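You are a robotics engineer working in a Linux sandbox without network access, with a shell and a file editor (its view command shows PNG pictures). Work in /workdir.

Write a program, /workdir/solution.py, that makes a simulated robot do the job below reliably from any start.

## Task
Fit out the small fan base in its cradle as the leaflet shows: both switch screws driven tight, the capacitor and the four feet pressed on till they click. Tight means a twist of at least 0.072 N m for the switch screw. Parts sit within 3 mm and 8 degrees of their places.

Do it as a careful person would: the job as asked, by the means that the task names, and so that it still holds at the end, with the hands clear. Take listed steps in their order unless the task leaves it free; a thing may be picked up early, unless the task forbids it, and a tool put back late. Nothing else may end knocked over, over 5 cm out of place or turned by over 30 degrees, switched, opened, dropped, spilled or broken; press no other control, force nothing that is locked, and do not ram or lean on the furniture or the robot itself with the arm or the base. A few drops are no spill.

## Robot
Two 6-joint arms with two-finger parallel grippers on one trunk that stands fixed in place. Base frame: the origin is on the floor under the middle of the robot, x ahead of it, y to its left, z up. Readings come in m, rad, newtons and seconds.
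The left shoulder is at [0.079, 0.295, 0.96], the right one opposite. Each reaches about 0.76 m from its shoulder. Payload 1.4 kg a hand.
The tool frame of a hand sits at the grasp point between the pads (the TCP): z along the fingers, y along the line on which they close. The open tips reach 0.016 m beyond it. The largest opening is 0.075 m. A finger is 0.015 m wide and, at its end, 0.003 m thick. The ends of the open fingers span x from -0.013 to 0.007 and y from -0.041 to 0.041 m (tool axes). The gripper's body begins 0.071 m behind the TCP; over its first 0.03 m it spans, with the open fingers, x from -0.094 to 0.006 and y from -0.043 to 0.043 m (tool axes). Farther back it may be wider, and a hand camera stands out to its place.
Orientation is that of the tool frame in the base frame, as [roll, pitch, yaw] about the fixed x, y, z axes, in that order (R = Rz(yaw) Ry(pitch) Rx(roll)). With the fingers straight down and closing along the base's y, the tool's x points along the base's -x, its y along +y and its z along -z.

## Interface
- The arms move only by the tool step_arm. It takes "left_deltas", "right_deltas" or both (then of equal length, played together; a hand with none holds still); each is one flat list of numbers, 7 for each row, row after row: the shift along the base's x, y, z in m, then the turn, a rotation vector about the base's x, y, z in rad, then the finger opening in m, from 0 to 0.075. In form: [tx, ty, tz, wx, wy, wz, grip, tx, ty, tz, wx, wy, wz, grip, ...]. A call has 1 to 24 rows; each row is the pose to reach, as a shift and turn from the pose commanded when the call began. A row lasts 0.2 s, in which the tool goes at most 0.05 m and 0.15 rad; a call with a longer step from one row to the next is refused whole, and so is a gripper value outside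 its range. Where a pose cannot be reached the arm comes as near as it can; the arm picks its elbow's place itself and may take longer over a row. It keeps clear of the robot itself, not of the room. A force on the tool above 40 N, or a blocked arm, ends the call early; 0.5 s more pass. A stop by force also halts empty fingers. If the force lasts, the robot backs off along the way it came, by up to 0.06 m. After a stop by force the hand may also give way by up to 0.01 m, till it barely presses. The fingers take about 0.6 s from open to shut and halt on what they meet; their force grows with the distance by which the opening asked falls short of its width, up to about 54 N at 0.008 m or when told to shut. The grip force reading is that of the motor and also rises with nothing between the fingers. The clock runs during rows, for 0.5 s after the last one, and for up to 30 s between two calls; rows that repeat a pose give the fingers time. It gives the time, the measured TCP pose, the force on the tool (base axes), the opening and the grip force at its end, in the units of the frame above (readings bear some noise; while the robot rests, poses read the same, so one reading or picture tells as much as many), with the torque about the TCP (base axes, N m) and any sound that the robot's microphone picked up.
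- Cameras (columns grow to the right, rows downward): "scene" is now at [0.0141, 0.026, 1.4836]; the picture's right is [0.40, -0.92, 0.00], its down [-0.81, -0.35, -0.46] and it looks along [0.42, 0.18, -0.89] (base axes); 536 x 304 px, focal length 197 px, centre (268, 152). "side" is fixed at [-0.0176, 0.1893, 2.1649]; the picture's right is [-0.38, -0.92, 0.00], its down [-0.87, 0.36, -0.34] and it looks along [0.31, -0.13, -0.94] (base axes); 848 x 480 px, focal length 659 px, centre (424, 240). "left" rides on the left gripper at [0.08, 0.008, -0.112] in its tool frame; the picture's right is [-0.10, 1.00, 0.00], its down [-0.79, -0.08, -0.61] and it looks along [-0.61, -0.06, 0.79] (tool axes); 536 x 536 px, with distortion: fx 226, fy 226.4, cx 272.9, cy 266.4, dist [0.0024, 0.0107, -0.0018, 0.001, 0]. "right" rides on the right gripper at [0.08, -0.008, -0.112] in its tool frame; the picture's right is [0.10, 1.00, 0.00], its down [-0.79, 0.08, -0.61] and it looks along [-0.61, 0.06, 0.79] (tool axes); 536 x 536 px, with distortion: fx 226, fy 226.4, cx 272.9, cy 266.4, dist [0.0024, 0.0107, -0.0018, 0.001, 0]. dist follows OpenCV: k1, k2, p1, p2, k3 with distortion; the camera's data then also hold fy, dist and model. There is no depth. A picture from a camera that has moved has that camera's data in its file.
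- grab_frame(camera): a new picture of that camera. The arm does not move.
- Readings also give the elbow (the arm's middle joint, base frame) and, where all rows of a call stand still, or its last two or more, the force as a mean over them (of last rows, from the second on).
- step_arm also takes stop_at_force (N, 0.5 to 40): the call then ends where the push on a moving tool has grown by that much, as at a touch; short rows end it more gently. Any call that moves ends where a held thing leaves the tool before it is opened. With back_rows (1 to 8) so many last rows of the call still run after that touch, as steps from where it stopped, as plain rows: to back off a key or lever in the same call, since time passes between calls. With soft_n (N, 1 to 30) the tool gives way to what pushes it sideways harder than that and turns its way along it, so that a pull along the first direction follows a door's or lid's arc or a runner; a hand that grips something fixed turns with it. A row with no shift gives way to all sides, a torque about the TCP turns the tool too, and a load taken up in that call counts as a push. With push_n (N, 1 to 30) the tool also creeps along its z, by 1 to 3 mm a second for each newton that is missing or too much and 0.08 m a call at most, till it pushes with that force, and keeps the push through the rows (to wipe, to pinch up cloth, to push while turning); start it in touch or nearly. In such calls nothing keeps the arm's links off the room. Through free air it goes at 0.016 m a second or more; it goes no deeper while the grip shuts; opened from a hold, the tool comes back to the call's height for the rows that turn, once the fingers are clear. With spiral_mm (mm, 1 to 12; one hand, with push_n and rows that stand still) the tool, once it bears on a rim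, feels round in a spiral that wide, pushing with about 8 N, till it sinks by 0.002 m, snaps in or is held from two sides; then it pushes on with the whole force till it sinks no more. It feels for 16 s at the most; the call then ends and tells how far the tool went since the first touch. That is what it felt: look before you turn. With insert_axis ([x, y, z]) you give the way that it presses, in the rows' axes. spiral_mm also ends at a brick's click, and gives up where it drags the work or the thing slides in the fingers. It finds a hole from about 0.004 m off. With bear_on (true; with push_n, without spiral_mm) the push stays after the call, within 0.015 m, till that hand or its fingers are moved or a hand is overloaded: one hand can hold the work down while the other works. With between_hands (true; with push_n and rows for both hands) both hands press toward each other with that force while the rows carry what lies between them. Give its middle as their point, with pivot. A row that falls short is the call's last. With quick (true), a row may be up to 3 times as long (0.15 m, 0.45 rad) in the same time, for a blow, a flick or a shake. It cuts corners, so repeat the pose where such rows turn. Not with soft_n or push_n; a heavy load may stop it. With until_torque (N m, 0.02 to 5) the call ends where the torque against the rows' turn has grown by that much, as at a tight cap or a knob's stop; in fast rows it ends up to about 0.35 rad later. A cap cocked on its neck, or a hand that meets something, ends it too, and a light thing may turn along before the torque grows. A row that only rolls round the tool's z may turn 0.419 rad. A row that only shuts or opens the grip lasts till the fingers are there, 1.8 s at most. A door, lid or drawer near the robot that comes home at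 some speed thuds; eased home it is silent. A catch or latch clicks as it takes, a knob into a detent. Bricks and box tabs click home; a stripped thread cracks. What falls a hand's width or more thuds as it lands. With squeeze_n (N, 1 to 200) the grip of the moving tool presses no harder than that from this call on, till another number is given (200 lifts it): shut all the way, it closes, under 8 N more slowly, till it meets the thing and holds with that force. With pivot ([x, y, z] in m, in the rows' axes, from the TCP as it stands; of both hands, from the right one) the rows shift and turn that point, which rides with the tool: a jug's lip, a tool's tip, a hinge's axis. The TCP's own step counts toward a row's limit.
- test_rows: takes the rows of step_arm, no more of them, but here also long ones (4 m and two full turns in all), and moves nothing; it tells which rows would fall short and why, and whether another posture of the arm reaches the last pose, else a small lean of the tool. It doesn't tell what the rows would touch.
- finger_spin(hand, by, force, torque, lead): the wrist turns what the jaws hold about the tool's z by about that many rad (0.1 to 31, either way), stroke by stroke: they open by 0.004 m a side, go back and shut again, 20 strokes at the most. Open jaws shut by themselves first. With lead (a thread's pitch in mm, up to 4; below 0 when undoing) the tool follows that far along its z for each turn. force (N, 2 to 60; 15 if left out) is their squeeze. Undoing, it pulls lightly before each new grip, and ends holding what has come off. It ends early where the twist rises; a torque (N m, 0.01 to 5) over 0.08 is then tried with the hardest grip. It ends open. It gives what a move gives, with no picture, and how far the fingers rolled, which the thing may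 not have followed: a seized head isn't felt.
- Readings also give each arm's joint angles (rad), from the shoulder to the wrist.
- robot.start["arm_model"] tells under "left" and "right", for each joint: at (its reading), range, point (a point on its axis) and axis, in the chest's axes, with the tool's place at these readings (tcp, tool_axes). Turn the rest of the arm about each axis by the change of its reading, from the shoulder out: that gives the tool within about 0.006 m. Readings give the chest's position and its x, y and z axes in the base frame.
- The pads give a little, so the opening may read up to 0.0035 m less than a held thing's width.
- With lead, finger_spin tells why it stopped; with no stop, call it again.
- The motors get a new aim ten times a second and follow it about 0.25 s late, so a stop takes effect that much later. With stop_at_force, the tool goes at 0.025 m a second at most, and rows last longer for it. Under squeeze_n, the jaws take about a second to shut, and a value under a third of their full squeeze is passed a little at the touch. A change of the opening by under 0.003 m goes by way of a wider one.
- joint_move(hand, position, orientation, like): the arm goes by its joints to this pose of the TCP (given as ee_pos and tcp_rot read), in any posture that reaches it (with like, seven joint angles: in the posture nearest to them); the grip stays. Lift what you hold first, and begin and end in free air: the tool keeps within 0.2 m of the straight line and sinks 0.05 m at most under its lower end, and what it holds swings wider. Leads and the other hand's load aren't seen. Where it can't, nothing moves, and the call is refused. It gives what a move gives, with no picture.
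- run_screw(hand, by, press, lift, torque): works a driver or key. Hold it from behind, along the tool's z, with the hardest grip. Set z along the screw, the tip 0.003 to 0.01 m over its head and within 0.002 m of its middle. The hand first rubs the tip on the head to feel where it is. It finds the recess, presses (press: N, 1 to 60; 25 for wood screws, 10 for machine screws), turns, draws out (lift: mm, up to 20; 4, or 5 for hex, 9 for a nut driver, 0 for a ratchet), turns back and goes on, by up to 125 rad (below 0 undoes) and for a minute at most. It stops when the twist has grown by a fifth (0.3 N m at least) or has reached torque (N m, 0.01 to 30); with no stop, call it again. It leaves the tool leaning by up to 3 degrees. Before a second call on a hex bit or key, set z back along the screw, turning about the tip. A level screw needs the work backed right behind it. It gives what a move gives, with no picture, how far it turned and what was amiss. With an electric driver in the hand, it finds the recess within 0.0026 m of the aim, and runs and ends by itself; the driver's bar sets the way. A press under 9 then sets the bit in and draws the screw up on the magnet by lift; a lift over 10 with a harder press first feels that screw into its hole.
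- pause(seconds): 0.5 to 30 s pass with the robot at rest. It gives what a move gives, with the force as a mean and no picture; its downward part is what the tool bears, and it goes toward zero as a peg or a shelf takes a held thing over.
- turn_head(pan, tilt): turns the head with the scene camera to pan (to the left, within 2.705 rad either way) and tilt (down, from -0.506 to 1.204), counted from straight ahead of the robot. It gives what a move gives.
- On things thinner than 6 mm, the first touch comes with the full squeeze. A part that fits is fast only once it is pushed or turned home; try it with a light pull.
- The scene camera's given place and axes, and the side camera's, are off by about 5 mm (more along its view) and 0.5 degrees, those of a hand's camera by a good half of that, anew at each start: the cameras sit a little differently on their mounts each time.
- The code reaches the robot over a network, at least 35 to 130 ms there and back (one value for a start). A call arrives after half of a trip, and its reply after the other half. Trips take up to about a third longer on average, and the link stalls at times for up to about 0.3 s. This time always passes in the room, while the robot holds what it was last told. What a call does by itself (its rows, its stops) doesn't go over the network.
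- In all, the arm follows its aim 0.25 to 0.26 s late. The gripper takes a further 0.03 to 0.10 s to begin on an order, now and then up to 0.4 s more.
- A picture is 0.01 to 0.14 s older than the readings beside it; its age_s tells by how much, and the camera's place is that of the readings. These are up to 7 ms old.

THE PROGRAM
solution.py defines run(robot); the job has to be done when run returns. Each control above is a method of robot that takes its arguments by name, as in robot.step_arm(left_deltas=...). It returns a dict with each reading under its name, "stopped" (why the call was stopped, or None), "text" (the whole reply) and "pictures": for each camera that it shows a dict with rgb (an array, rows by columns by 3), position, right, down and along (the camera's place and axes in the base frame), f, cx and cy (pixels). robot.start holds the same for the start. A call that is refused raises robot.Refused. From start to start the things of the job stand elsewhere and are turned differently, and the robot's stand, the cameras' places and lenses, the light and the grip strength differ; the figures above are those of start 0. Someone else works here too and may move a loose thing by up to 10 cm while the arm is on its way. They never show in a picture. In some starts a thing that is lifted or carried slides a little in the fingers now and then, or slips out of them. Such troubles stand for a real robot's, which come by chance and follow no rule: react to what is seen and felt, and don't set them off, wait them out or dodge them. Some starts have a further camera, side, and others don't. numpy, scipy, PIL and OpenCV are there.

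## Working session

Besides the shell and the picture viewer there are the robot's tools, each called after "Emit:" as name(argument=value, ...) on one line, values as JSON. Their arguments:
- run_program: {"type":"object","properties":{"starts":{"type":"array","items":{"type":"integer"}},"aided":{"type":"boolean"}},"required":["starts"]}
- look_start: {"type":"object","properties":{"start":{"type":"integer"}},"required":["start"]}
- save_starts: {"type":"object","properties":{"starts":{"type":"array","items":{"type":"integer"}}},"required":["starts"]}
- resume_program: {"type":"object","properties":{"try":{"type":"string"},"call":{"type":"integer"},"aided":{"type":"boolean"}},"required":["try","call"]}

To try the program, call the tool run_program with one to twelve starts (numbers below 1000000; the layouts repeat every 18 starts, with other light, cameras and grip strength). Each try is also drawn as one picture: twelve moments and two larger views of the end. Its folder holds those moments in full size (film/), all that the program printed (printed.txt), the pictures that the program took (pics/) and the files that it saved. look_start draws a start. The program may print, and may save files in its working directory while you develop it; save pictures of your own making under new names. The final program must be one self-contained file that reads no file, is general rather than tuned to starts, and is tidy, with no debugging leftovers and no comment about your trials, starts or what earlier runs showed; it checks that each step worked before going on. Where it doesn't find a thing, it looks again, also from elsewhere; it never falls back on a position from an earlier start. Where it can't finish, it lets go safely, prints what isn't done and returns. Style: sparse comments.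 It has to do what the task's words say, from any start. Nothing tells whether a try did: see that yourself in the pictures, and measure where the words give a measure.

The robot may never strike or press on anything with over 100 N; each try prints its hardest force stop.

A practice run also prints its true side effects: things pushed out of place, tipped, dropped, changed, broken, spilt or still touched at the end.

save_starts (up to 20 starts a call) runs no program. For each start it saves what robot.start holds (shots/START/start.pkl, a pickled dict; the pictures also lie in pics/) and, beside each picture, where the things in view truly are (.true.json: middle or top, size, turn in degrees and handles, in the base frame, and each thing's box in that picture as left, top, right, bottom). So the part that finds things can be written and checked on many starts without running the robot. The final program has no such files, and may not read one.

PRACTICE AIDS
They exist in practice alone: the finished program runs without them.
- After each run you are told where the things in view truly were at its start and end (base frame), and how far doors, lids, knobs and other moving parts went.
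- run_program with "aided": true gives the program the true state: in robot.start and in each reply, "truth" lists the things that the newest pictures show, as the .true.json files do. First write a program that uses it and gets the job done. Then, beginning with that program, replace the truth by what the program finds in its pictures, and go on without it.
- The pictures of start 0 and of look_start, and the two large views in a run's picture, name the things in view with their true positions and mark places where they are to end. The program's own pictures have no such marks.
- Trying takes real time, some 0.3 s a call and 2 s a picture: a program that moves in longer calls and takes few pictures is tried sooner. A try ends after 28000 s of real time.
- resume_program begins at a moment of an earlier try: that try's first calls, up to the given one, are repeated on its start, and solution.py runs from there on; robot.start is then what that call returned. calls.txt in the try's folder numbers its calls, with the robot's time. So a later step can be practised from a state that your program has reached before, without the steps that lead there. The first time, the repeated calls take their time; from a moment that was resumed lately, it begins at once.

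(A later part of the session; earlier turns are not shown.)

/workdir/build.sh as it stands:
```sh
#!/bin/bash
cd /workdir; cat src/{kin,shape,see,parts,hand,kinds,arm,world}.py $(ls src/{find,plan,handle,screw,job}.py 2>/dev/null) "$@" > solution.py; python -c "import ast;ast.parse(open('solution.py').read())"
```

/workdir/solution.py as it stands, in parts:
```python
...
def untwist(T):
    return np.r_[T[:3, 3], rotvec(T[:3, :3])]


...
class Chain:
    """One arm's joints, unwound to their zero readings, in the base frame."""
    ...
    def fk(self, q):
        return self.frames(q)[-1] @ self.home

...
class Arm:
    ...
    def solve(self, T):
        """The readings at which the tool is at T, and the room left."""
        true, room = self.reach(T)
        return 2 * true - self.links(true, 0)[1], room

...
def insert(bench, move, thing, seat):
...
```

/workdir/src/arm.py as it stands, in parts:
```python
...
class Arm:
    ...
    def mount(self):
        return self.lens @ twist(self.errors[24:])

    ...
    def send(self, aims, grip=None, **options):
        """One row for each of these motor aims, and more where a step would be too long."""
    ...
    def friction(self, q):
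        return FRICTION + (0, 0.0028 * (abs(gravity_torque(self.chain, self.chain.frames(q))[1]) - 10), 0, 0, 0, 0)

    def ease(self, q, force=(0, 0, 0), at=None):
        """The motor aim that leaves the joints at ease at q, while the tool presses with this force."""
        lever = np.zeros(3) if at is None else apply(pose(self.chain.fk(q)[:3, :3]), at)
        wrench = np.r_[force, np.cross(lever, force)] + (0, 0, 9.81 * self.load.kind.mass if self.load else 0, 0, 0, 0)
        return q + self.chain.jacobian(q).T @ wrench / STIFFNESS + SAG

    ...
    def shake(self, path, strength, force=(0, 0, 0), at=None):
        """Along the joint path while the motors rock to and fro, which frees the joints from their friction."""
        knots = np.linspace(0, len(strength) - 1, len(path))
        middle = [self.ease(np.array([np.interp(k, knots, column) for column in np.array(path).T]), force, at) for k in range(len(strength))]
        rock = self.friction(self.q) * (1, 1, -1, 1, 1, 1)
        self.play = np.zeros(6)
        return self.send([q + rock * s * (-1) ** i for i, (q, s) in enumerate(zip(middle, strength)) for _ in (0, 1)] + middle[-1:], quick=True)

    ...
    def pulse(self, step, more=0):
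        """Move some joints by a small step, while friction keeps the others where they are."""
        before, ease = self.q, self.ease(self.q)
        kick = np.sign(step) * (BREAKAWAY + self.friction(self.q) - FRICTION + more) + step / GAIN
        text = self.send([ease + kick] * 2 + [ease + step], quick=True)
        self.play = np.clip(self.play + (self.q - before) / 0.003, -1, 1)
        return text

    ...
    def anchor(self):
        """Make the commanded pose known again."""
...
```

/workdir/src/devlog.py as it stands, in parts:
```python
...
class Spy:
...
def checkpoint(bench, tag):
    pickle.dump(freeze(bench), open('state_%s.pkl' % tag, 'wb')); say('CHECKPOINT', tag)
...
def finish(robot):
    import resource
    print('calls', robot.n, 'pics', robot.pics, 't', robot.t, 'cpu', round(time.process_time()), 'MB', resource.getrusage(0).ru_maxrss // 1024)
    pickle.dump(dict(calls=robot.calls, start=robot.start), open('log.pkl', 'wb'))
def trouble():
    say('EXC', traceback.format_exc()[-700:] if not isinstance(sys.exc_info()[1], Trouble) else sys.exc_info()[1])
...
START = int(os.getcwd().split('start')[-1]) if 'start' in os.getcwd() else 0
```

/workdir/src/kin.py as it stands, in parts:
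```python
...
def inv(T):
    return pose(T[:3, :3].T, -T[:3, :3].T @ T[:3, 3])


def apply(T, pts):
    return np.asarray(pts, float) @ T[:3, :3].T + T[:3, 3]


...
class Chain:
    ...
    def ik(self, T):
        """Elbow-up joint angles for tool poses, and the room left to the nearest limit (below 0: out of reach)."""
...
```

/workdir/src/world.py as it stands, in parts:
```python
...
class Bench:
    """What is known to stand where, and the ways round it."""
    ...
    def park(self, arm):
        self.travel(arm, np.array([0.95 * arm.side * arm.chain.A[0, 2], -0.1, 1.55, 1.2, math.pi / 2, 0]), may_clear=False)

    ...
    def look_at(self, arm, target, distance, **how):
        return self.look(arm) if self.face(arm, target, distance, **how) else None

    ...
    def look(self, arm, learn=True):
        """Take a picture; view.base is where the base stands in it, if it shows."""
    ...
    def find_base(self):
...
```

```bash
cd /workdir; cat src/find.py
```

```text
# ---------------------------------------------------------------- finding the parts

COMPASS = np.array([[math.cos(a), math.sin(a)] for a in np.arange(16) * math.pi / 8])
FAMILY = {GREY: (GREY, BENCH), RED: (RED,), YELLOW: (YELLOW,), BLUE: (BLUE,), GREEN: (GREEN, MAT), WOOD: (WOOD,)}
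USUALLY_AT = {'plate': (0, 0.3, 0), 'driver': (0.1, -0.3, 0)}


def paint(view, mask, shape, T, value=1):
    M = inv(view.T) @ T
    for corners in shape.corners:
        X = apply(M, corners)
        if (X[:, 2] > 0.005).sum() > 2:
            uv = view.pixels(X[X[:, 2] > 0.005])
            cv2.fillConvexPoly(mask, cv2.convexHull(np.round(uv * 8).astype(np.int32)), value, shift=3)
    return mask


def grown(mask, by):
    return cv2.dilate(mask.astype(np.uint8), cv2.getStructuringElement(cv2.MORPH_ELLIPSE, (2 * by + 1,) * 2)) > 0


def sort_colours(view):
    """Gives the view a colour name for each pixel, its shade against the bench, and a mask of what stands out."""
    L = np.log(view.img + 6)
    hue = np.stack([L[..., 0] - L[..., 1], L[..., 2] - L[..., 1]], -1)
    bright, arm = hue[::4, ::4][L[::4, ::4, 1] > 4.5], view.arm
    tint = arm.tint
    for within in (0.1, 0.07, 0.05, 0.05):
        near = bright[np.linalg.norm(bright - tint, axis=1) < within]
        tint = np.median(near, 0) if len(near) > 1200 else tint
    arm.tint = arm.tint + (tint - arm.tint) * 0.5
    view.colour = np.array([cdist(row - tint, HUES, 'sqeuclidean').argmin(1) for row in hue], np.uint8)
    light, plain = L[::4, ::4, 1], (view.colour[::4, ::4] == BENCH) & (L[::4, ::4, 1] > 4.2)
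    weight = plain
    for _ in range(2):
        share = cv2.GaussianBlur(weight.astype(np.float32), (0, 0), 7)
        level = (cv2.GaussianBlur(light * weight, (0, 0), 7) + 5e-3) / (share + 1e-3)
        weight = plain & (abs(light - level) < 0.2)
    view.shade = (L[..., 1] - cv2.resize(level, L.shape[1::-1])).astype(np.float16)
    view.odd = (view.colour != BENCH) | (view.shade < -0.6) | (view.shade > 0.22)


class Blob:
    def __init__(self, view, pixels, unsure):
        reach = pixels @ COMPASS.T
        ends = pixels[reach.argmax(0)]
        self.reach, self.middle = reach.max(0) + 0.4, pixels.mean(0)
        self.sure = ~unsure[ends[:, 1], ends[:, 0]]
        self.shade = float(np.median(view.shade[pixels[:, 1], pixels[:, 0]]))


def blobs(view, colour, hidden):
    mask = view.odd & np.isin(view.colour, FAMILY[colour]) & ~hidden
    others = view.odd & ~mask & ~hidden & (cv2.erode(view.odd.astype(np.uint8), np.ones((5, 5))) > 0)
    strong = np.isin(view.colour, (RED, YELLOW, BLUE, TEAL, GREEN, WOOD)) & others
    strong = cv2.morphologyEx(strong.astype(np.uint8), cv2.MORPH_OPEN, np.ones((4, 4)))
    if colour == GREY:
        mask &= ~grown(strong & (view.colour != WOOD), 2)
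    unsure = grown(hidden, 2) | (grown(strong, 3) if colour == GREY else False) | (grown(others, 2) if colour == WOOD else False)
    unsure[:3], unsure[-3:], unsure[:, :3], unsure[:, -3:] = True, True, True, True
    solid = cv2.morphologyEx(mask.astype(np.uint8), cv2.MORPH_CLOSE, np.ones((3, 3)))
    if colour != GREY:
        solid = cv2.morphologyEx(solid, cv2.MORPH_OPEN, np.ones((3, 3)))
    count, names, stats, _ = cv2.connectedComponentsWithStats(solid)
    for k in np.nonzero(stats[1:, 4] > 14)[0] + 1:
        x, y, w, h = stats[k, :4]
        yield Blob(view, np.argwhere(names[y:y + h, x:x + w] == k)[:, ::-1] + (x, y), unsure)


def guesses(view, blob, kind, floor):
    """Ways the part could lie to cover the blob, as (misfit, rest, pose), the best first."""
    out = []
    if blob.sure.sum() < 9:
        return out
    for index, rest in enumerate(kind.rests):
        upright = abs(rest[2, 2]) > 0.99
        yaws = np.arange(0, 2 * math.pi / (len(kind.turns) if upright else 1) - 1e-6, math.pi / 12)
        turned_ = np.array([flat(0, 0, floor, a) @ rest for a in yaws])
        pts = kind.blob @ turned_[:, :3, :3].transpose(0, 2, 1) + turned_[:, None, :3, 3]
        level = (pts[0, :, 2].max() + pts[0, :, 2].min()) / 2
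        middle, weight = np.tile(blob.middle, (len(yaws), 1)), blob.sure + 0.02
        solver = np.linalg.pinv(COMPASS * weight[:, None]) * weight
        for turn in range(3):
            at = view.on_level(middle, level) * (1, 1, 0)
            uv = view.project((pts + at[:, None]).reshape(-1, 3)).reshape(len(yaws), -1, 2)
            reach = (uv @ COMPASS.T).max(1)
            step = (blob.reach - reach) @ solver.T
            left = blob.reach - reach - step @ COMPASS.T
            left -= np.clip(np.average(left, 1, weight), -0.5, 0.5 if kind.colour == GREY else 1.2)[:, None]
            size = (reach[:, :8] + reach[:, 8:]).mean(1)
            misfit = np.sqrt(np.mean(np.where(blob.sure, left, np.maximum(left, 0)) ** 2, 1) * 16 / blob.sure.sum()) / (size + 10)
            middle = middle + step
            if misfit.min() > 0.2:
                break
        at = view.on_level(middle, level) * (1, 1, 0)
        dips = np.nonzero((misfit <= np.roll(misfit, 1)) & (misfit <= np.roll(misfit, -1)) & (misfit < 0.085))[0]
        out += [(misfit[k], index, shifted(turned_[k], at[k])) for k in dips]
    return sorted(out, key=lambda g: g[0] + 0.012 * (g[1] > 0))


def lying(kind, T, slack=0.004, spin=0.2):
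    """The stiffness of a pose on the bench, for fit_edges."""
    R = np.kron(np.eye(2), T[:3, :3])
    height, lean = kind.give
    stiff = R.T @ np.diag(1 / np.square([slack, slack, height * MM, lean, lean, spin])) @ R
    stiff[5, 5] += 1e6 * kind.round
    return stiff


class Sighting:
    def __init__(self, name, rest, T, score, view):
        self.name, self.rest, self.T, self.score, self.view = name, rest, T, score, view
        self.at = apply(T, KINDS[name].middle)
        self.weight = 1 / np.linalg.norm(self.at - view.T[:3, 3]) ** 2


def sightings(view, names, hidden, where, floor=TABLE):
    """The parts of these names that the picture may show at places which pass the test where."""
    out = []
    for colour in {KINDS[name].colour for name in names}:
        for blob in blobs(view, colour, hidden):
            if view.rays(blob.middle)[0, 2] > -0.15 or not where(view.on_level(blob.middle, floor + 0.012)[0]):
                continue
            options = [(misfit + 0.012 * (rest > 0), name, rest, T) for name in names
                       if KINDS[name].colour == colour and KINDS[name].off_shade(blob.shade) < 0.35
                       for misfit, rest, T in guesses(view, blob, KINDS[name], floor)[:3]]
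            options.sort(key=lambda o: o[0])
            for misfit, name, rest, T in options[:4]:
                if misfit < options[0][0] + 0.03:
                    kind = KINDS[name]
                    reaches = (8, 6, 4, 3, 2, 1.5) if kind.shape.ball[3] > 0.04 else (3, 2, 1.5, 1.5)
                    fit = fit_edges(kind.shape, T, [view], lying(kind, T), reaches)
                    score = fit.share - 7 * misfit - kind.off_shade(blob.shade) - 0.015 * (~blob.sure).sum()
                    out.append(Sighting(name, rest, fit.T, score, view))
                    out[-1].dbg = (fit.share, misfit, blob.shade, blob.sure.sum())
    return out


def agree(seen, wanted):
    """Sort sightings into things, the best attested first. wanted: how many there are of each name."""
    wanted, found = dict(wanted), []
    seen = [s for s in seen if s.score > 0.2]
    while True:
        best = (0.0, None)
        for seed in seen:
            if wanted.get(seed.name, 0) > 0:
                near, votes = 0.006 + 0.1 * KINDS[seed.name].shape.ball[3], {}
                for s in seen:
                    if (s.name, s.rest) == (seed.name, seed.rest) and np.linalg.norm(s.at - seed.at) < near:
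                        votes[s.view] = max(votes.get(s.view, 0), (s.score - 0.2) ** 2 * s.weight * (0.75 if s.rest else 1))
                merit = sum(votes.values()) + (seed.score - 0.2) ** 2 * seed.weight
                best = (merit, seed) if merit > best[0] else best
        merit, seed = best
        if seed is None:
            return found
        seed.merit = merit
        found.append(seed)
        wanted[seed.name] -= 1
        back, shape = inv(seed.T), KINDS[seed.name].shape
        seen = [s for s in seen if shape.depth(apply(back, [s.at]))[0] > 0.006 or {s.name, seed.name} == {'driver', 'tool block'}]


class Clutter:
    """The space taken by whatever else stands on the bench, carved out of the pictures."""
    STEP, LOW, CELLS = 0.005, np.array([-0.32, -0.56, 0.003]), (104, 200, 20)

    def __init__(self, base, views):
        self.back = inv(base)
        cells = (*self.CELLS[:2], 10)
        pts = apply(base, np.indices(cells).reshape(3, -1).T * self.STEP + self.LOW)
        empty, filled, low = np.zeros(len(pts), bool), np.zeros(len(pts), int), np.arange(len(pts))
        for view, known in views:
            X = apply(inv(view.T), pts[low])
            uv = view.pixels(X)
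            ok = view.inside(uv) & (X[:, 2] > 0.02) & (np.linalg.norm(X, axis=1) < 0.5)
            x, y = np.round(uv[ok]).astype(int).T
            odd = cv2.morphologyEx((view.odd & (view.colour != MAT)).astype(np.uint8), cv2.MORPH_OPEN, np.ones((3, 3))) > 0
            empty[low[ok]] |= ~grown(odd | known, 2)[y, x]
            filled[low[ok]] += (odd & ~known)[y, x]
            low = low[~empty[low]]
        solid = ndimage.binary_opening(((filled > 1) & ~empty).reshape(cells), np.ones((2, 2, 1)))
        solid = np.pad(solid, ((0, 0), (0, 0), (0, self.CELLS[2] - cells[2])))
        self.field = ndimage.distance_transform_edt(~solid).astype(np.float32) * self.STEP - 0.002

    def distance(self, pts):
        cell = (apply(self.back, pts) - self.LOW) / self.STEP
        return ndimage.map_coordinates(self.field, cell.T, order=1, mode='nearest') + np.maximum(cell[:, 2] - self.CELLS[2], 0) * self.STEP


def screened(bench, view, wide=False):
    """The pixels in which the robot, the fixtures or the known things may stand."""
    if not hasattr(view, 'odd'):
        sort_colours(view)
    hands, rest, leaflet = np.zeros((3,) + view.odd.shape, np.uint8)
    paint(view, hands, hand_shape(round(view.gap / MM)), view.tool)
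    paint(view, hands, hand_shape(round(view.beside[1] / MM)), view.beside[0])
    for shape, T in bench.solids():
        paint(view, leaflet if shape is LEAFLET else rest, shape, T)
    leaflet = grown(leaflet, 2) & ~np.isin(view.colour, (YELLOW, WOOD, BENCH))
    return grown(hands, 4) | leaflet | (grown(rest, 3) if wide else grown(rest & view.odd, 1))


def study(bench, view, names):
    def on_bench(p):
        x, y, _ = apply(inv(bench.base), p)
        return -0.35 < x < 0.3 and -0.55 < y < 0.45 and np.linalg.norm(p - view.T[:3, 3]) < 0.55

    bench.dress(view)
    view.hiders += [(BASE, bench.base, 0), (CRADLE, bench.base, 0)]
    seen = sightings(view, names, screened(bench, view), on_bench)
    vars(view).pop('img', None)
    return seen


def glance(bench, target, distance, **how):
    """A picture of the point by the nearer free hand."""
    for arm in sorted(bench.arms, key=lambda a: np.linalg.norm(target - a.root)):
        if arm.load is None:
            if np.linalg.norm((bench.other(arm).tool()[:3, 3] - target)[:2]) < 0.25:
                bench.park(bench.other(arm))
            view = bench.look_at(arm, target, distance, **how)
            if view is not None:
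                return view
    return None


def search(bench, wanted, views, near=None):
    """Find the wanted things: in the pictures at hand, by a closer look at what is in doubt, and by looking round."""
    seen = [s for view in views for s in study(bench, view, list(wanted))]
    spots = [(-0.16, y, 0) for y in (0, -0.25, 0.25)] + [(0.12, y, 0) for y in (0.1, -0.1, -0.3)] + [(0, 0.3, 0), (0, -0.3, 0)]
    spots, checked = list(apply(bench.base, spots)), []
    if near is not None:
        spots = [np.r_[near[:2] + 0.09 * d, TABLE] for d in [np.zeros(2), *COMPASS[2::4]]] + spots
    for _ in range(20):
        found = agree(seen, wanted)
        missing = [name for name in wanted if sum(s.name == name for s in found) < wanted[name] and 'block' not in name]
        looks = [sum(np.linalg.norm(s.at - p) < 0.02 for p in checked) for s in found]
        doubtful = [(s, n) for s, n in zip(found, looks) if n < (s.merit < 12 and s.rest > 0) + (s.merit < 5 or s.rest > 0) and 'block' not in s.name]
        say('search', [(s.name, s.rest, round(float(s.merit), 1)) for s in found if s.merit < 9 or s.rest], 'missing', missing)
        if doubtful:
            s, n = doubtful[0]
            checked.append(s.at)
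            view = glance(bench, s.at, 0.13 + 1.6 * KINDS[s.name].shape.ball[3], **({'spin': 1.1} if n else {}))
        elif missing and spots:
            k = min(range(len(spots)), key=lambda k: np.linalg.norm(spots[k] - apply(bench.base, USUALLY_AT[missing[0]]))) \
                if missing[0] in USUALLY_AT and near is None else 0
            view = glance(bench, spots.pop(k), 0.32 if 'plate' in missing else 0.24)
        else:
            break
        if view is not None:
            views.append(view)
            new = study(bench, view, list(wanted))
            if doubtful and not view.hidden(s.at[None])[0] and not any(np.linalg.norm(o.at - s.at) < 0.015 and o.score > 0.2 for o in new):
                seen = [o for o in seen if o.name != s.name or np.linalg.norm(o.at - s.at) > 0.015]
            seen += new
    return agree(seen, wanted)


def recover(bench, thing, near):
    """Find a thing again that is not where it was."""
    thing.T = None
    found = search(bench, {thing.name: 1}, [], near)
    if not found:
        raise Trouble('the %s is not to be found' % thing.name)
    thing.T, thing.rest = found[0].T, found[0].rest


def survey(bench):
    """Calibrate both arms on the base, and find every part."""
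    views = []
    for arm in bench.arms:
        arm.anchor()
        bench.park(arm)
    bench.find_base()
    for arm in bench.arms:
        own = []
        for spin, tilt, grip in ((0, 0.2, OPEN), (1.3, 0.2, 0.05), (-1.3, 0.2, 0.03), (0, 0.7, OPEN)):
            arm.grip = grip
            own.append(bench.look_at(arm, apply(bench.base, (0, 0, 0.06)), 0.24, spin=spin, tilt=tilt))
        arm.grip = 0.02
        spots = [(-0.16, 0.22, 0.24), (-0.17, 0, 0.24), (0.12, 0.06, 0.24), (0.02, 0.28, 0.32), (0.12, -0.12, 0.24)] if arm.side > 0 else \
            [(-0.17, -0.12, 0.24), (-0.14, -0.32, 0.24), (0.11, -0.3, 0.28), (0.1, -0.14, 0.24)]
        own += [bench.look_at(arm, apply(bench.base, (x, y, 0)), distance) for x, y, distance in spots]
        own = [view for view in own if view is not None]
        arm.measure_mount(own)
        for view in own:
            vars(view).pop('img', None)
        views += own
        bench.park(arm)
    for _ in range(3):
        bench.rig.improve()
    for s in search(bench, {name: NUMBER.get(name, 1) for name in KINDS}, views):
        bench.things.append(Thing(s.name, s.T, s.rest))
    bench.clutter = Clutter(bench.base, [(view, screened(bench, view, True)) for view in views])
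    bench.ceiling, bench.front = TABLE, min(apply(inv(bench.base), t.at)[0] for t in bench.things)
```

```bash
cd /workdir; cat > tmp/e.py <<'E'
def run(robot):
    robot=Spy(robot);rec=[]
    try:
        W=Bench(robot)
        for arm in W.arms: arm.anchor();W.park(arm)
        W.find_base();arm=W.arms[0]
        for spin,tilt in ((0,0.2),(1.3,0.2),(-1.3,0.2),(0,0.7),(0,0.3)):
            W.look_at(arm,apply(W.base,(0,0,0.06)),0.2,spin=spin,tilt=tilt)
        j=[0,0,1,2,3,4][START//18];e=np.eye(6)[j]
        def shot(tag):
            v=W.look(arm,learn=False)
            rec.append((tag,arm.q.copy(),arm.chain.ik(arm.sent)[0],arm.play.copy(),None if v.base is None else inv(v.T)@v.base,getattr(v,'info',None)))
        arm.shake([arm.q],[1,.8,.6,.4]);shot('start')
        q0=arm.ease(arm.q);F=arm.friction(arm.q)[j]
        if START//18!=1:
            A=F+0.014
            for k in np.r_[np.linspace(0,A,7)[1:],np.linspace(A,-A,13)[1:],np.linspace(-A,A,13)[1:],np.linspace(A,0,4)[1:]]:
                arm.send([q0+e*k]*2);shot('ramp')
        rng=np.random.default_rng(START)
        for k in range(24 if START//18!=1 else 50):
            i=j if k%3 or START//18==1 else rng.integers(3)
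            step=np.eye(6)[i]*rng.choice([-1,1])*rng.uniform(0.001,0.007)
            arm.pulse(step);shot('pulse %d %.1f'%(i,step[i]*1e3))
        checkpoint(W,'x') if 0 else None
        pickle.dump(dict(rec=rec,errors=arm.errors,mount=arm.mount(),chain=arm.chain.__dict__,j=j),open('rec.pkl','wb'))
    except Exception: trouble()
    finish(robot)
E
./build.sh src/devlog.py tmp/e.py
```

```text
(no output)
```

Emit:
run_program(starts=[14,32,50,68,86,104], aided=true)

```text
start 14: the program ran to its end; ended at 94 s after 124 calls; force stops 0; side effects: none; picture: runs/019_start14/film.png
truly, at the start (base frame, m): red piano key middle [0.579, 0.264, 0.753], turned -154.0 degrees; white piano key middle [0.355, 0.165, 0.753], turned -29.0 degrees; yellow piano key middle [0.324, 0.299, 0.753], turned -48.0 degrees; blue piano key middle [0.308, 0.142, 0.753], turned 40.0 degrees; piano switch middle [0.337, 0.039, 0.751], turned -71.0 degrees; ballast weight middle [0.546, -0.032, 0.749], turned 27.0 degrees; terminal block middle [0.337, -0.217, 0.747], turned -63.0 degrees; cord grommet middle [0.264, 0.268, 0.748], turned 54.0 degrees; vented base plate middle [0.496, 0.376, 0.758], turned 0.0 degrees; switch screw middle [0.239, 0.006, 0.748], turned -137.0 degrees; switch screw middle [0.276, 0.049, 0.748], turned -97.0 degrees; run capacitor middle [0.311, -0.13, 0.753], turned 42.0 degrees; push-in foot middle [0.568, 0.202, 0.752], turned -160.0 degrees; push-in foot middle [0.537, -0.086, 0.752], turned 88.0 degrees; push-in foot middle [0.251, 0.163, 0.752], turned -59.0 degrees; push-in foot middle [0.411, 0.004, 0.752], turned 154.0 degrees
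truly, at the end (base frame, m): red piano key middle [0.579, 0.264, 0.753], turned -154.0 degrees; white piano key middle [0.355, 0.165, 0.753], turned -29.0 degrees; yellow piano key middle [0.324, 0.299, 0.753], turned -48.0 degrees; blue piano key middle [0.308, 0.142, 0.753], turned 40.0 degrees; piano switch middle [0.337, 0.039, 0.751], turned -71.0 degrees; ballast weight middle [0.546, -0.032, 0.749], turned 27.0 degrees; terminal block middle [0.337, -0.217, 0.747], turned -63.0 degrees; cord grommet middle [0.264, 0.268, 0.748], turned 54.0 degrees; vented base plate middle [0.496, 0.376, 0.758], turned 0.0 degrees; run capacitor middle [0.311, -0.13, 0.753], turned 42.0 degrees; push-in foot middle [0.568, 0.202, 0.752], turned -160.0 degrees; push-in foot middle [0.537, -0.086, 0.752], turned 88.0 degrees; push-in foot middle [0.411, 0.004, 0.752], turned 154.0 degrees; small fan base middle [0.465, 0.14, 0.787], turned -90.0 degrees; plate rest middle [0.478, 0.369, 0.746], turned -86.0 degrees; leaflet middle [0.719, 0.14, 0.873], turned -90.0 degrees
calls 124 pics 60 t 94.1 cpu 16 MB 149

start 32: the program ran to its end; ended at 98 s after 110 calls; force stops 0; side effects: none; picture: runs/019_start32/film.png
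truly, at the start (base frame, m): red piano key middle [0.579, 0.264, 0.753], turned -154.0 degrees; white piano key middle [0.355, 0.165, 0.753], turned -29.0 degrees; yellow piano key middle [0.324, 0.299, 0.753], turned -48.0 degrees; blue piano key middle [0.308, 0.142, 0.753], turned 40.0 degrees; piano switch middle [0.337, 0.039, 0.751], turned -71.0 degrees; ballast weight middle [0.546, -0.032, 0.749], turned 27.0 degrees; terminal block middle [0.337, -0.217, 0.747], turned -63.0 degrees; cord grommet middle [0.264, 0.268, 0.748], turned 54.0 degrees; vented base plate middle [0.496, 0.376, 0.758], turned 0.0 degrees; switch screw middle [0.239, 0.006, 0.748], turned -137.0 degrees; switch screw middle [0.276, 0.049, 0.748], turned -97.0 degrees; run capacitor middle [0.311, -0.13, 0.753], turned 42.0 degrees; push-in foot middle [0.568, 0.202, 0.752], turned -160.0 degrees; push-in foot middle [0.537, -0.086, 0.752], turned 88.0 degrees; push-in foot middle [0.251, 0.163, 0.752], turned -59.0 degrees; push-in foot middle [0.411, 0.004, 0.752], turned 154.0 degrees
truly, at the end (base frame, m): red piano key middle [0.579, 0.264, 0.753], turned -154.0 degrees; yellow piano key middle [0.324, 0.299, 0.753], turned -48.0 degrees; blue piano key middle [0.308, 0.142, 0.753], turned 40.0 degrees; piano switch middle [0.337, 0.039, 0.751], turned -71.0 degrees; ballast weight middle [0.546, -0.032, 0.749], turned 27.0 degrees; terminal block middle [0.337, -0.217, 0.747], turned -63.0 degrees; vented base plate middle [0.496, 0.376, 0.758], turned 0.0 degrees; switch screw middle [0.276, 0.049, 0.748], turned -97.0 degrees; run capacitor middle [0.311, -0.13, 0.753], turned 42.0 degrees; push-in foot middle [0.568, 0.202, 0.752], turned -160.0 degrees; push-in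 foot middle [0.537, -0.086, 0.752], turned 88.0 degrees; push-in foot middle [0.251, 0.163, 0.752], turned -59.0 degrees; push-in foot middle [0.411, 0.004, 0.752], turned 154.0 degrees; small fan base middle [0.465, 0.14, 0.787], turned -90.0 degrees; parts block middle [0.43, -0.085, 0.75], turned -90.0 degrees; leaflet middle [0.719, 0.14, 0.873], turned -90.0 degrees
calls 110 pics 53 t 98.1 cpu 14 MB 149

start 50: the program ran to its end; ended at 93 s after 124 calls; force stops 0; side effects: none; picture: runs/019_start50/film.png
truly, at the start (base frame, m): red piano key middle [0.579, 0.264, 0.753], turned -154.0 degrees; white piano key middle [0.355, 0.165, 0.753], turned -29.0 degrees; yellow piano key middle [0.324, 0.299, 0.753], turned -48.0 degrees; blue piano key middle [0.308, 0.142, 0.753], turned 40.0 degrees; piano switch middle [0.337, 0.039, 0.751], turned -71.0 degrees; ballast weight middle [0.546, -0.032, 0.749], turned 27.0 degrees; terminal block middle [0.337, -0.217, 0.747], turned -63.0 degrees; cord grommet middle [0.264, 0.268, 0.748], turned 54.0 degrees; vented base plate middle [0.496, 0.376, 0.758], turned 0.0 degrees; switch screw middle [0.239, 0.006, 0.748], turned -137.0 degrees; switch screw middle [0.276, 0.049, 0.748], turned -97.0 degrees; run capacitor middle [0.311, -0.13, 0.753], turned 42.0 degrees; push-in foot middle [0.568, 0.202, 0.752], turned -160.0 degrees; push-in foot middle [0.537, -0.086, 0.752], turned 88.0 degrees; push-in foot middle [0.251, 0.163, 0.752], turned -59.0 degrees; push-in foot middle [0.411, 0.004, 0.752], turned 154.0 degrees
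truly, at the end (base frame, m): red piano key middle [0.579, 0.264, 0.753], turned -154.0 degrees; white piano key middle [0.355, 0.165, 0.753], turned -29.0 degrees; yellow piano key middle [0.324, 0.299, 0.753], turned -48.0 degrees; blue piano key middle [0.308, 0.142, 0.753], turned 40.0 degrees; piano switch middle [0.337, 0.039, 0.751], turned -71.0 degrees; ballast weight middle [0.546, -0.032, 0.749], turned 27.0 degrees; terminal block middle [0.337, -0.217, 0.747], turned -63.0 degrees; cord grommet middle [0.264, 0.268, 0.748], turned 54.0 degrees; vented base plate middle [0.496, 0.376, 0.758], turned 0.0 degrees; switch screw middle [0.239, 0.006, 0.748], turned -137.0 degrees; switch screw middle [0.276, 0.049, 0.748], turned -97.0 degrees; run capacitor middle [0.311, -0.13, 0.753], turned 42.0 degrees; push-in foot middle [0.568, 0.202, 0.752], turned -160.0 degrees; push-in foot middle [0.537, -0.086, 0.752], turned 88.0 degrees; push-in foot middle [0.251, 0.163, 0.752], turned -59.0 degrees; push-in foot middle [0.411, 0.004, 0.752], turned 154.0 degrees
calls 124 pics 60 t 92.7 cpu 15 MB 150

start 68: the program ran to its end; ended at 93 s after 124 calls; force stops 0; side effects: none; picture: runs/019_start68/film.png
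truly, at the start (base frame, m): red piano key middle [0.579, 0.264, 0.753], turned -154.0 degrees; white piano key middle [0.355, 0.165, 0.753], turned -29.0 degrees; yellow piano key middle [0.324, 0.299, 0.753], turned -48.0 degrees; blue piano key middle [0.308, 0.142, 0.753], turned 40.0 degrees; piano switch middle [0.337, 0.039, 0.751], turned -71.0 degrees; ballast weight middle [0.546, -0.032, 0.749], turned 27.0 degrees; terminal block middle [0.337, -0.217, 0.747], turned -63.0 degrees; cord grommet middle [0.264, 0.268, 0.748], turned 54.0 degrees; vented base plate middle [0.496, 0.376, 0.758], turned 0.0 degrees; switch screw middle [0.239, 0.006, 0.748], turned -137.0 degrees; switch screw middle [0.276, 0.049, 0.748], turned -97.0 degrees; run capacitor middle [0.311, -0.13, 0.753], turned 42.0 degrees; push-in foot middle [0.568, 0.202, 0.752], turned -160.0 degrees; push-in foot middle [0.537, -0.086, 0.752], turned 88.0 degrees; push-in foot middle [0.251, 0.163, 0.752], turned -59.0 degrees; push-in foot middle [0.411, 0.004, 0.752], turned 154.0 degrees
truly, at the end (base frame, m): red piano key middle [0.579, 0.264, 0.753], turned -154.0 degrees; white piano key middle [0.355, 0.165, 0.753], turned -29.0 degrees; yellow piano key middle [0.324, 0.299, 0.753], turned -48.0 degrees; blue piano key middle [0.308, 0.142, 0.753], turned 40.0 degrees; piano switch middle [0.337, 0.039, 0.751], turned -71.0 degrees; ballast weight middle [0.546, -0.032, 0.749], turned 27.0 degrees; terminal block middle [0.337, -0.217, 0.747], turned -63.0 degrees; cord grommet middle [0.264, 0.268, 0.748], turned 54.0 degrees; vented base plate middle [0.496, 0.376, 0.758], turned 0.0 degrees; run capacitor middle [0.311, -0.13, 0.753], turned 42.0 degrees; push-in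 foot middle [0.568, 0.202, 0.752], turned -160.0 degrees; push-in foot middle [0.537, -0.086, 0.752], turned 88.0 degrees; push-in foot middle [0.251, 0.163, 0.752], turned -59.0 degrees; push-in foot middle [0.411, 0.004, 0.752], turned 154.0 degrees; small fan base middle [0.465, 0.14, 0.787], turned -90.0 degrees; leaflet middle [0.719, 0.14, 0.873], turned -90.0 degrees
calls 124 pics 60 t 92.7 cpu 15 MB 150

start 86: the program ran to its end; ended at 91 s after 124 calls; force stops 0; side effects: none; picture: runs/019_start86/film.png
truly, at the start (base frame, m): red piano key middle [0.579, 0.264, 0.753], turned -154.0 degrees; white piano key middle [0.355, 0.165, 0.753], turned -29.0 degrees; yellow piano key middle [0.324, 0.299, 0.753], turned -48.0 degrees; blue piano key middle [0.308, 0.142, 0.753], turned 40.0 degrees; piano switch middle [0.337, 0.039, 0.751], turned -71.0 degrees; ballast weight middle [0.546, -0.032, 0.749], turned 27.0 degrees; terminal block middle [0.337, -0.217, 0.747], turned -63.0 degrees; cord grommet middle [0.264, 0.268, 0.748], turned 54.0 degrees; vented base plate middle [0.496, 0.376, 0.758], turned 0.0 degrees; switch screw middle [0.239, 0.006, 0.748], turned -137.0 degrees; switch screw middle [0.276, 0.049, 0.748], turned -97.0 degrees; run capacitor middle [0.311, -0.13, 0.753], turned 42.0 degrees; push-in foot middle [0.568, 0.202, 0.752], turned -160.0 degrees; push-in foot middle [0.537, -0.086, 0.752], turned 88.0 degrees; push-in foot middle [0.251, 0.163, 0.752], turned -59.0 degrees; push-in foot middle [0.411, 0.004, 0.752], turned 154.0 degrees
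truly, at the end (base frame, m): red piano key middle [0.579, 0.264, 0.753], turned -154.0 degrees; white piano key middle [0.355, 0.165, 0.753], turned -29.0 degrees; yellow piano key middle [0.324, 0.299, 0.753], turned -48.0 degrees; blue piano key middle [0.308, 0.142, 0.753], turned 40.0 degrees; piano switch middle [0.337, 0.039, 0.751], turned -71.0 degrees; ballast weight middle [0.546, -0.032, 0.749], turned 27.0 degrees; terminal block middle [0.337, -0.217, 0.747], turned -63.0 degrees; cord grommet middle [0.264, 0.268, 0.748], turned 54.0 degrees; vented base plate middle [0.496, 0.376, 0.758], turned 0.0 degrees; switch screw middle [0.276, 0.049, 0.748], turned -97.0 degrees; run capacitor middle [0.311, -0.13, 0.753], turned 42.0 degrees; push-in foot middle [0.568, 0.202, 0.752], turned -160.0 degrees; push-in foot middle [0.537, -0.086, 0.752], turned 88.0 degrees; push-in foot middle [0.251, 0.163, 0.752], turned -59.0 degrees; push-in foot middle [0.411, 0.004, 0.752], turned 154.0 degrees; small fan base middle [0.465, 0.14, 0.787], turned -90.0 degrees
calls 124 pics 60 t 91.3 cpu 15 MB 150

start 104: the program ran to its end; ended at 95 s after 124 calls; force stops 0; side effects: none; picture: runs/019_start104/film.png
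truly, at the start (base frame, m): red piano key middle [0.579, 0.264, 0.753], turned -154.0 degrees; white piano key middle [0.355, 0.165, 0.753], turned -29.0 degrees; yellow piano key middle [0.324, 0.299, 0.753], turned -48.0 degrees; blue piano key middle [0.308, 0.142, 0.753], turned 40.0 degrees; piano switch middle [0.337, 0.039, 0.751], turned -71.0 degrees; ballast weight middle [0.546, -0.032, 0.749], turned 27.0 degrees; terminal block middle [0.337, -0.217, 0.747], turned -63.0 degrees; cord grommet middle [0.264, 0.268, 0.748], turned 54.0 degrees; vented base plate middle [0.496, 0.376, 0.758], turned 0.0 degrees; switch screw middle [0.239, 0.006, 0.748], turned -137.0 degrees; switch screw middle [0.276, 0.049, 0.748], turned -97.0 degrees; run capacitor middle [0.311, -0.13, 0.753], turned 42.0 degrees; push-in foot middle [0.568, 0.202, 0.752], turned -160.0 degrees; push-in foot middle [0.537, -0.086, 0.752], turned 88.0 degrees; push-in foot middle [0.251, 0.163, 0.752], turned -59.0 degrees; push-in foot middle [0.411, 0.004, 0.752], turned 154.0 degrees
truly, at the end (base frame, m): red piano key middle [0.579, 0.264, 0.753], turned -154.0 degrees; white piano key middle [0.355, 0.165, 0.753], turned -29.0 degrees; yellow piano key middle [0.324, 0.299, 0.753], turned -48.0 degrees; blue piano key middle [0.308, 0.142, 0.753], turned 40.0 degrees; piano switch middle [0.337, 0.039, 0.751], turned -71.0 degrees; ballast weight middle [0.546, -0.032, 0.749], turned 27.0 degrees; terminal block middle [0.337, -0.217, 0.747], turned -63.0 degrees; vented base plate middle [0.496, 0.376, 0.758], turned 0.0 degrees; run capacitor middle [0.311, -0.13, 0.753], turned 42.0 degrees; push-in foot middle [0.568, 0.202, 0.752], turned -160.0 degrees; push-in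 foot middle [0.537, -0.086, 0.752], turned 88.0 degrees; push-in foot middle [0.251, 0.163, 0.752], turned -59.0 degrees; push-in foot middle [0.411, 0.004, 0.752], turned 154.0 degrees; small fan base middle [0.465, 0.14, 0.787], turned -90.0 degrees; plate rest middle [0.478, 0.369, 0.746], turned -86.0 degrees; leaflet middle [0.719, 0.14, 0.873], turned -90.0 degrees
calls 124 pics 60 t 94.8 cpu 15 MB 150
```

```bash
cd /workdir; cat > tmp/play.py <<'E'
import sys;sys.path.insert(0,'.')
from solution import *
def load(s):
    d=pickle.load(open('runs/019_start%d/rec.pkl'%s,'rb'));C=Chain.__new__(Chain);C.__dict__.update(d['chain']);rec=d['rec'];E=d['errors']
    q0=rec[0][1]+E[:6];B=C.fk(q0)@d['mount']@rec[0][4];out=[]
    for tag,q,aim,play,seen,info in rec:
        t=q+E[:6];t0=t.copy()
        for _ in range(3):
            f=lambda t:untwist(inv(B)@C.fk(t)@d['mount']@seen)
            J=np.array([(f(t+1e-5*e)-f(t))/1e-5 for e in np.eye(6)]).T
            t=t-np.linalg.solve(J.T@info@J/4+np.eye(6)/0.003**2,J.T@info@f(t)/4+(t-t0)/0.003**2)
        out.append((tag,(aim-q)*1e3,(q-rec[0][1])*1e3,(t-t0)*1e3,play))
    return d['j'],out
if __name__=='__main__':
  for s in map(int,sys.argv[1:]):
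    j,out=load(s);print('== joint',j)
    for tag,a,q,d,p in out: print('%-13s aim-q %6.1f read %6.1f true-read %5.1f play %4.1f |'%(tag,a[j],q[j],d[j],p[j]),d)
E
python tmp/play.py 14
```

```text
== joint 0
start         aim-q    1.6 read    0.0 true-read  -0.0 play  0.0 | [-0.  0.  0. -0.  0. -0.]
ramp          aim-q    2.1 read    1.8 true-read  -1.1 play  0.0 | [-1.1 -0.3 -0.2  0.2  0.2 -1. ]
ramp          aim-q    3.8 read    3.9 true-read  -3.2 play  0.0 | [-3.2 -0.8  0.3  0.9  0.6  0.3]
ramp          aim-q    6.6 read    4.9 true-read  -3.1 play  0.0 | [-3.1 -0.9  0.   1.2 -0.1 -0.1]
ramp          aim-q    4.9 read   10.4 true-read  -2.9 play  0.0 | [-2.9 -1.   0.4  0.9  0.6 -0.4]
ramp          aim-q    8.0 read   11.2 true-read  -3.1 play  0.0 | [-3.1 -0.8  0.4  0.9  0.8 -0.6]
ramp          aim-q    5.7 read   17.3 true-read  -3.4 play  0.0 | [-3.4 -0.2 -0.   0.4  1.1 -0.3]
ramp          aim-q    1.8 read   17.3 true-read  -2.8 play  0.0 | [-2.8 -0.5 -0.2  0.7  0.2  0. ]
ramp          aim-q   -1.9 read   17.2 true-read  -2.7 play  0.0 | [-2.7 -0.6 -0.1  0.7  0.1 -0. ]
ramp          aim-q   -3.5 read   15.0 true-read  -0.8 play  0.0 | [-0.8 -0.7 -0.3  0.2 -0.6  0.3]
ramp          aim-q   -7.3 read   14.9 true-read  -0.2 play  0.0 | [-0.2 -0.9 -0.3  0.4 -0.8 -1. ]
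ramp          aim-q   -8.0 read   11.8 true-read   1.8 play  0.0 | [ 1.8 -1.  -0.2  0.4 -1.3 -0.3]
ramp          aim-q  -10.6 read   10.6 true-read   2.6 play  0.0 | [ 2.6 -1.1  0.1  0.2 -1.3  0.6]
ramp          aim-q  -11.8 read    8.0 true-read   3.0 play  0.0 | [ 3.  -0.9  0.2  0.1 -1.9  0.5]
ramp          aim-q  -14.2 read    6.5 true-read   3.8 play  0.0 | [ 3.8 -0.5  0.2 -0.3 -1.5  0. ]
ramp          aim-q  -12.6 read    1.1 true-read   3.3 play  0.0 | [ 3.3  0.2  0.  -0.3 -1.8  0.3]
ramp          aim-q  -10.8 read   -4.6 true-read   2.9 play  0.0 | [ 2.9 -0.6 -0.1  0.5 -1.6 -0.3]
ramp          aim-q   -8.5 read  -10.7 true-read   2.9 play  0.0 | [ 2.9 -0.8 -0.5  0.4 -1.5 -0.8]
ramp          aim-q   -8.2 read  -14.8 true-read   3.0 play  0.0 | [ 3.  -0.8 -0.6  0.1 -1.6 -0.3]
ramp          aim-q   -4.5 read  -14.7 true-read   2.8 play  0.0 | [ 2.8 -0.5 -0.7 -0.1 -1.4 -0.3]
ramp          aim-q   -2.7 read  -12.6 true-read   1.2 play  0.0 | [ 1.2 -0.5 -0.3  0.3 -1.1  0.1]
ramp          aim-q    0.5 read  -12.0 true-read   0.8 play  0.0 | [ 0.8 -0.5 -0.3  0.3 -0.8 -0.2]
ramp          aim-q    0.8 read   -8.4 true-read  -2.2 play  0.0 | [-2.2 -0.9 -0.4  0.3  0.1  0.3]
ramp          aim-q    4.0 read   -7.8 true-read  -2.7 play  0.0 | [-2.7 -0.9 -0.5  0.2  0.5  0.4]
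ramp          aim-q    7.3 read   -7.3 true-read  -2.9 play  0.0 | [-2.9 -0.7 -0.3  0.6  0.6  0. ]
ramp          aim-q    5.9 read   -2.1 true-read  -2.9 play  0.0 | [-2.9 -0.5 -0.2  0.6  0.5 -1.3]
ramp          aim-q    6.9 read    0.8 true-read  -3.3 play  0.0 | [-3.3 -0.3 -0.5  0.5  0.6 -0.8]
ramp          aim-q   10.1 read    1.4 true-read  -3.1 play  0.0 | [-3.1 -0.6 -0.5  0.6  0.6 -0.9]
ramp          aim-q    8.4 read    6.9 true-read  -3.4 play  0.0 | [-3.4 -0.7  0.1  0.8  0.7 -0.1]
ramp          aim-q    7.8 read   11.4 true-read  -3.4 play  0.0 | [-3.4 -1.   0.   0.9  1.  -0.1]
ramp          aim-q    5.1 read   17.9 true-read  -2.7 play  0.0 | [-2.7 -0.8  0.1  0.9  0.7 -0.9]
ramp          aim-q   -1.0 read   16.3 true-read  -1.6 play  0.0 | [-1.6 -0.9 -0.1  0.5  0.4 -0.3]
ramp          aim-q   -4.5 read   12.2 true-read   1.9 play  0.0 | [ 1.9 -0.1  0.2  0.  -0.5 -0.6]
ramp          aim-q   -7.4 read    7.4 true-read   2.7 play  0.0 | [ 2.7 -0.9  0.   0.2 -0.7  0.3]
pulse 0 3.2   aim-q    0.1 read   10.5 true-read   1.5 play  1.0 | [ 1.5 -0.2  0.2  0.6 -0.1  0. ]
pulse 0 -6.2  aim-q    3.4 read    1.0 true-read  -0.5 play -1.0 | [-0.5 -0.2  0.   0.8  0.  -0.8]
pulse 0 4.8   aim-q    0.8 read    5.0 true-read   1.1 play  0.3 | [ 1.1  0.1  0.3  0.4 -0.2 -0.7]
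pulse 0 5.6   aim-q    0.6 read    9.9 true-read  -0.7 play  1.0 | [-0.7  0.   0.5  0.2  0.6  0. ]
pulse 0 -3.8  aim-q    2.6 read    3.5 true-read   0.2 play -1.0 | [ 0.2  0.2 -0.1 -0.2 -0.1  0.1]
pulse 0 4.4   aim-q   -0.8 read    8.7 true-read   1.2 play  0.7 | [ 1.2 -0.4  0.1  0.1 -0.7  0.2]
pulse 2 1.4   aim-q   -0.8 read    9.4 true-read   0.5 play  1.0 | [ 0.5 -0.1  0.1 -0.3 -0.2 -0.2]
pulse 0 -5.4  aim-q    0.7 read    3.3 true-read  -0.4 play -1.0 | [-0.4 -0.5  0.1  0.8  0.  -0.4]
pulse 0 3.4   aim-q    0.7 read    6.0 true-read  -1.8 play -0.1 | [-1.8 -1.4  0.2  1.   0.   0.5]
pulse 2 2.4   aim-q    0.1 read    6.0 true-read  -1.6 play -0.1 | [-1.6 -1.6  0.   1.2  0.3 -0.5]
pulse 0 6.8   aim-q   -5.6 read   18.4 true-read   0.9 play  1.0 | [ 0.9 -0.  -0.1  0.4 -1.2 -0.8]
pulse 0 2.8   aim-q   -0.5 read   21.7 true-read  -0.4 play  1.0 | [-0.4 -0.3  0.1  0.8 -0.3 -0.7]
pulse 1 -6.3  aim-q    2.3 read   19.5 true-read   1.3 play  0.2 | [ 1.3 -0.3  0.2  0.4 -0.8 -1. ]
pulse 0 3.5   aim-q   -1.5 read   24.5 true-read  -0.6 play  1.0 | [-0.6 -0.3  0.1  0.2  0.3 -0.5]
pulse 0 5.0   aim-q   -2.8 read   32.3 true-read   1.3 play  1.0 | [ 1.3 -1.5  0.4  1.3 -0.5 -0.9]
pulse 2 -1.9  aim-q    0.4 read   31.9 true-read   1.3 play  0.9 | [ 1.3 -1.2  0.6  1.  -0.6 -0.7]
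pulse 0 -1.9  aim-q    4.0 read   26.0 true-read   1.0 play -1.0 | [ 1.  -0.5  0.2  0.3 -0.2 -0.7]
pulse 0 1.2   aim-q   -1.9 read   29.0 true-read  -1.5 play  0.0 | [-1.5 -0.7  0.   0.5  0.1  0.1]
pulse 2 5.5   aim-q   -0.2 read   29.2 true-read  -1.0 play  0.1 | [-1.   0.1 -0.   0.3 -0.  -0.6]
pulse 0 5.6   aim-q   -2.6 read   37.3 true-read   1.0 play  1.0 | [ 1.  -0.6  0.4  0.6 -0.8 -1.4]
pulse 0 6.5   aim-q   -4.3 read   48.2 true-read   1.1 play  1.0 | [ 1.1 -0.5  0.3  0.5 -0.9 -1.2]
pulse 0 -5.5  aim-q   -1.2 read   43.8 true-read  -2.9 play -0.4 | [-2.9 -0.6  0.   0.8  0.4 -0.9]
pulse 0 5.9   aim-q   -5.7 read   55.5 true-read   1.1 play  1.0 | [ 1.1 -0.5  0.4  1.  -0.6 -0.7]
pulse 0 -5.4  aim-q    0.2 read   49.9 true-read   1.3 play -0.9 | [ 1.3  0.5  0.2  0.1 -0.  -1.4]
```

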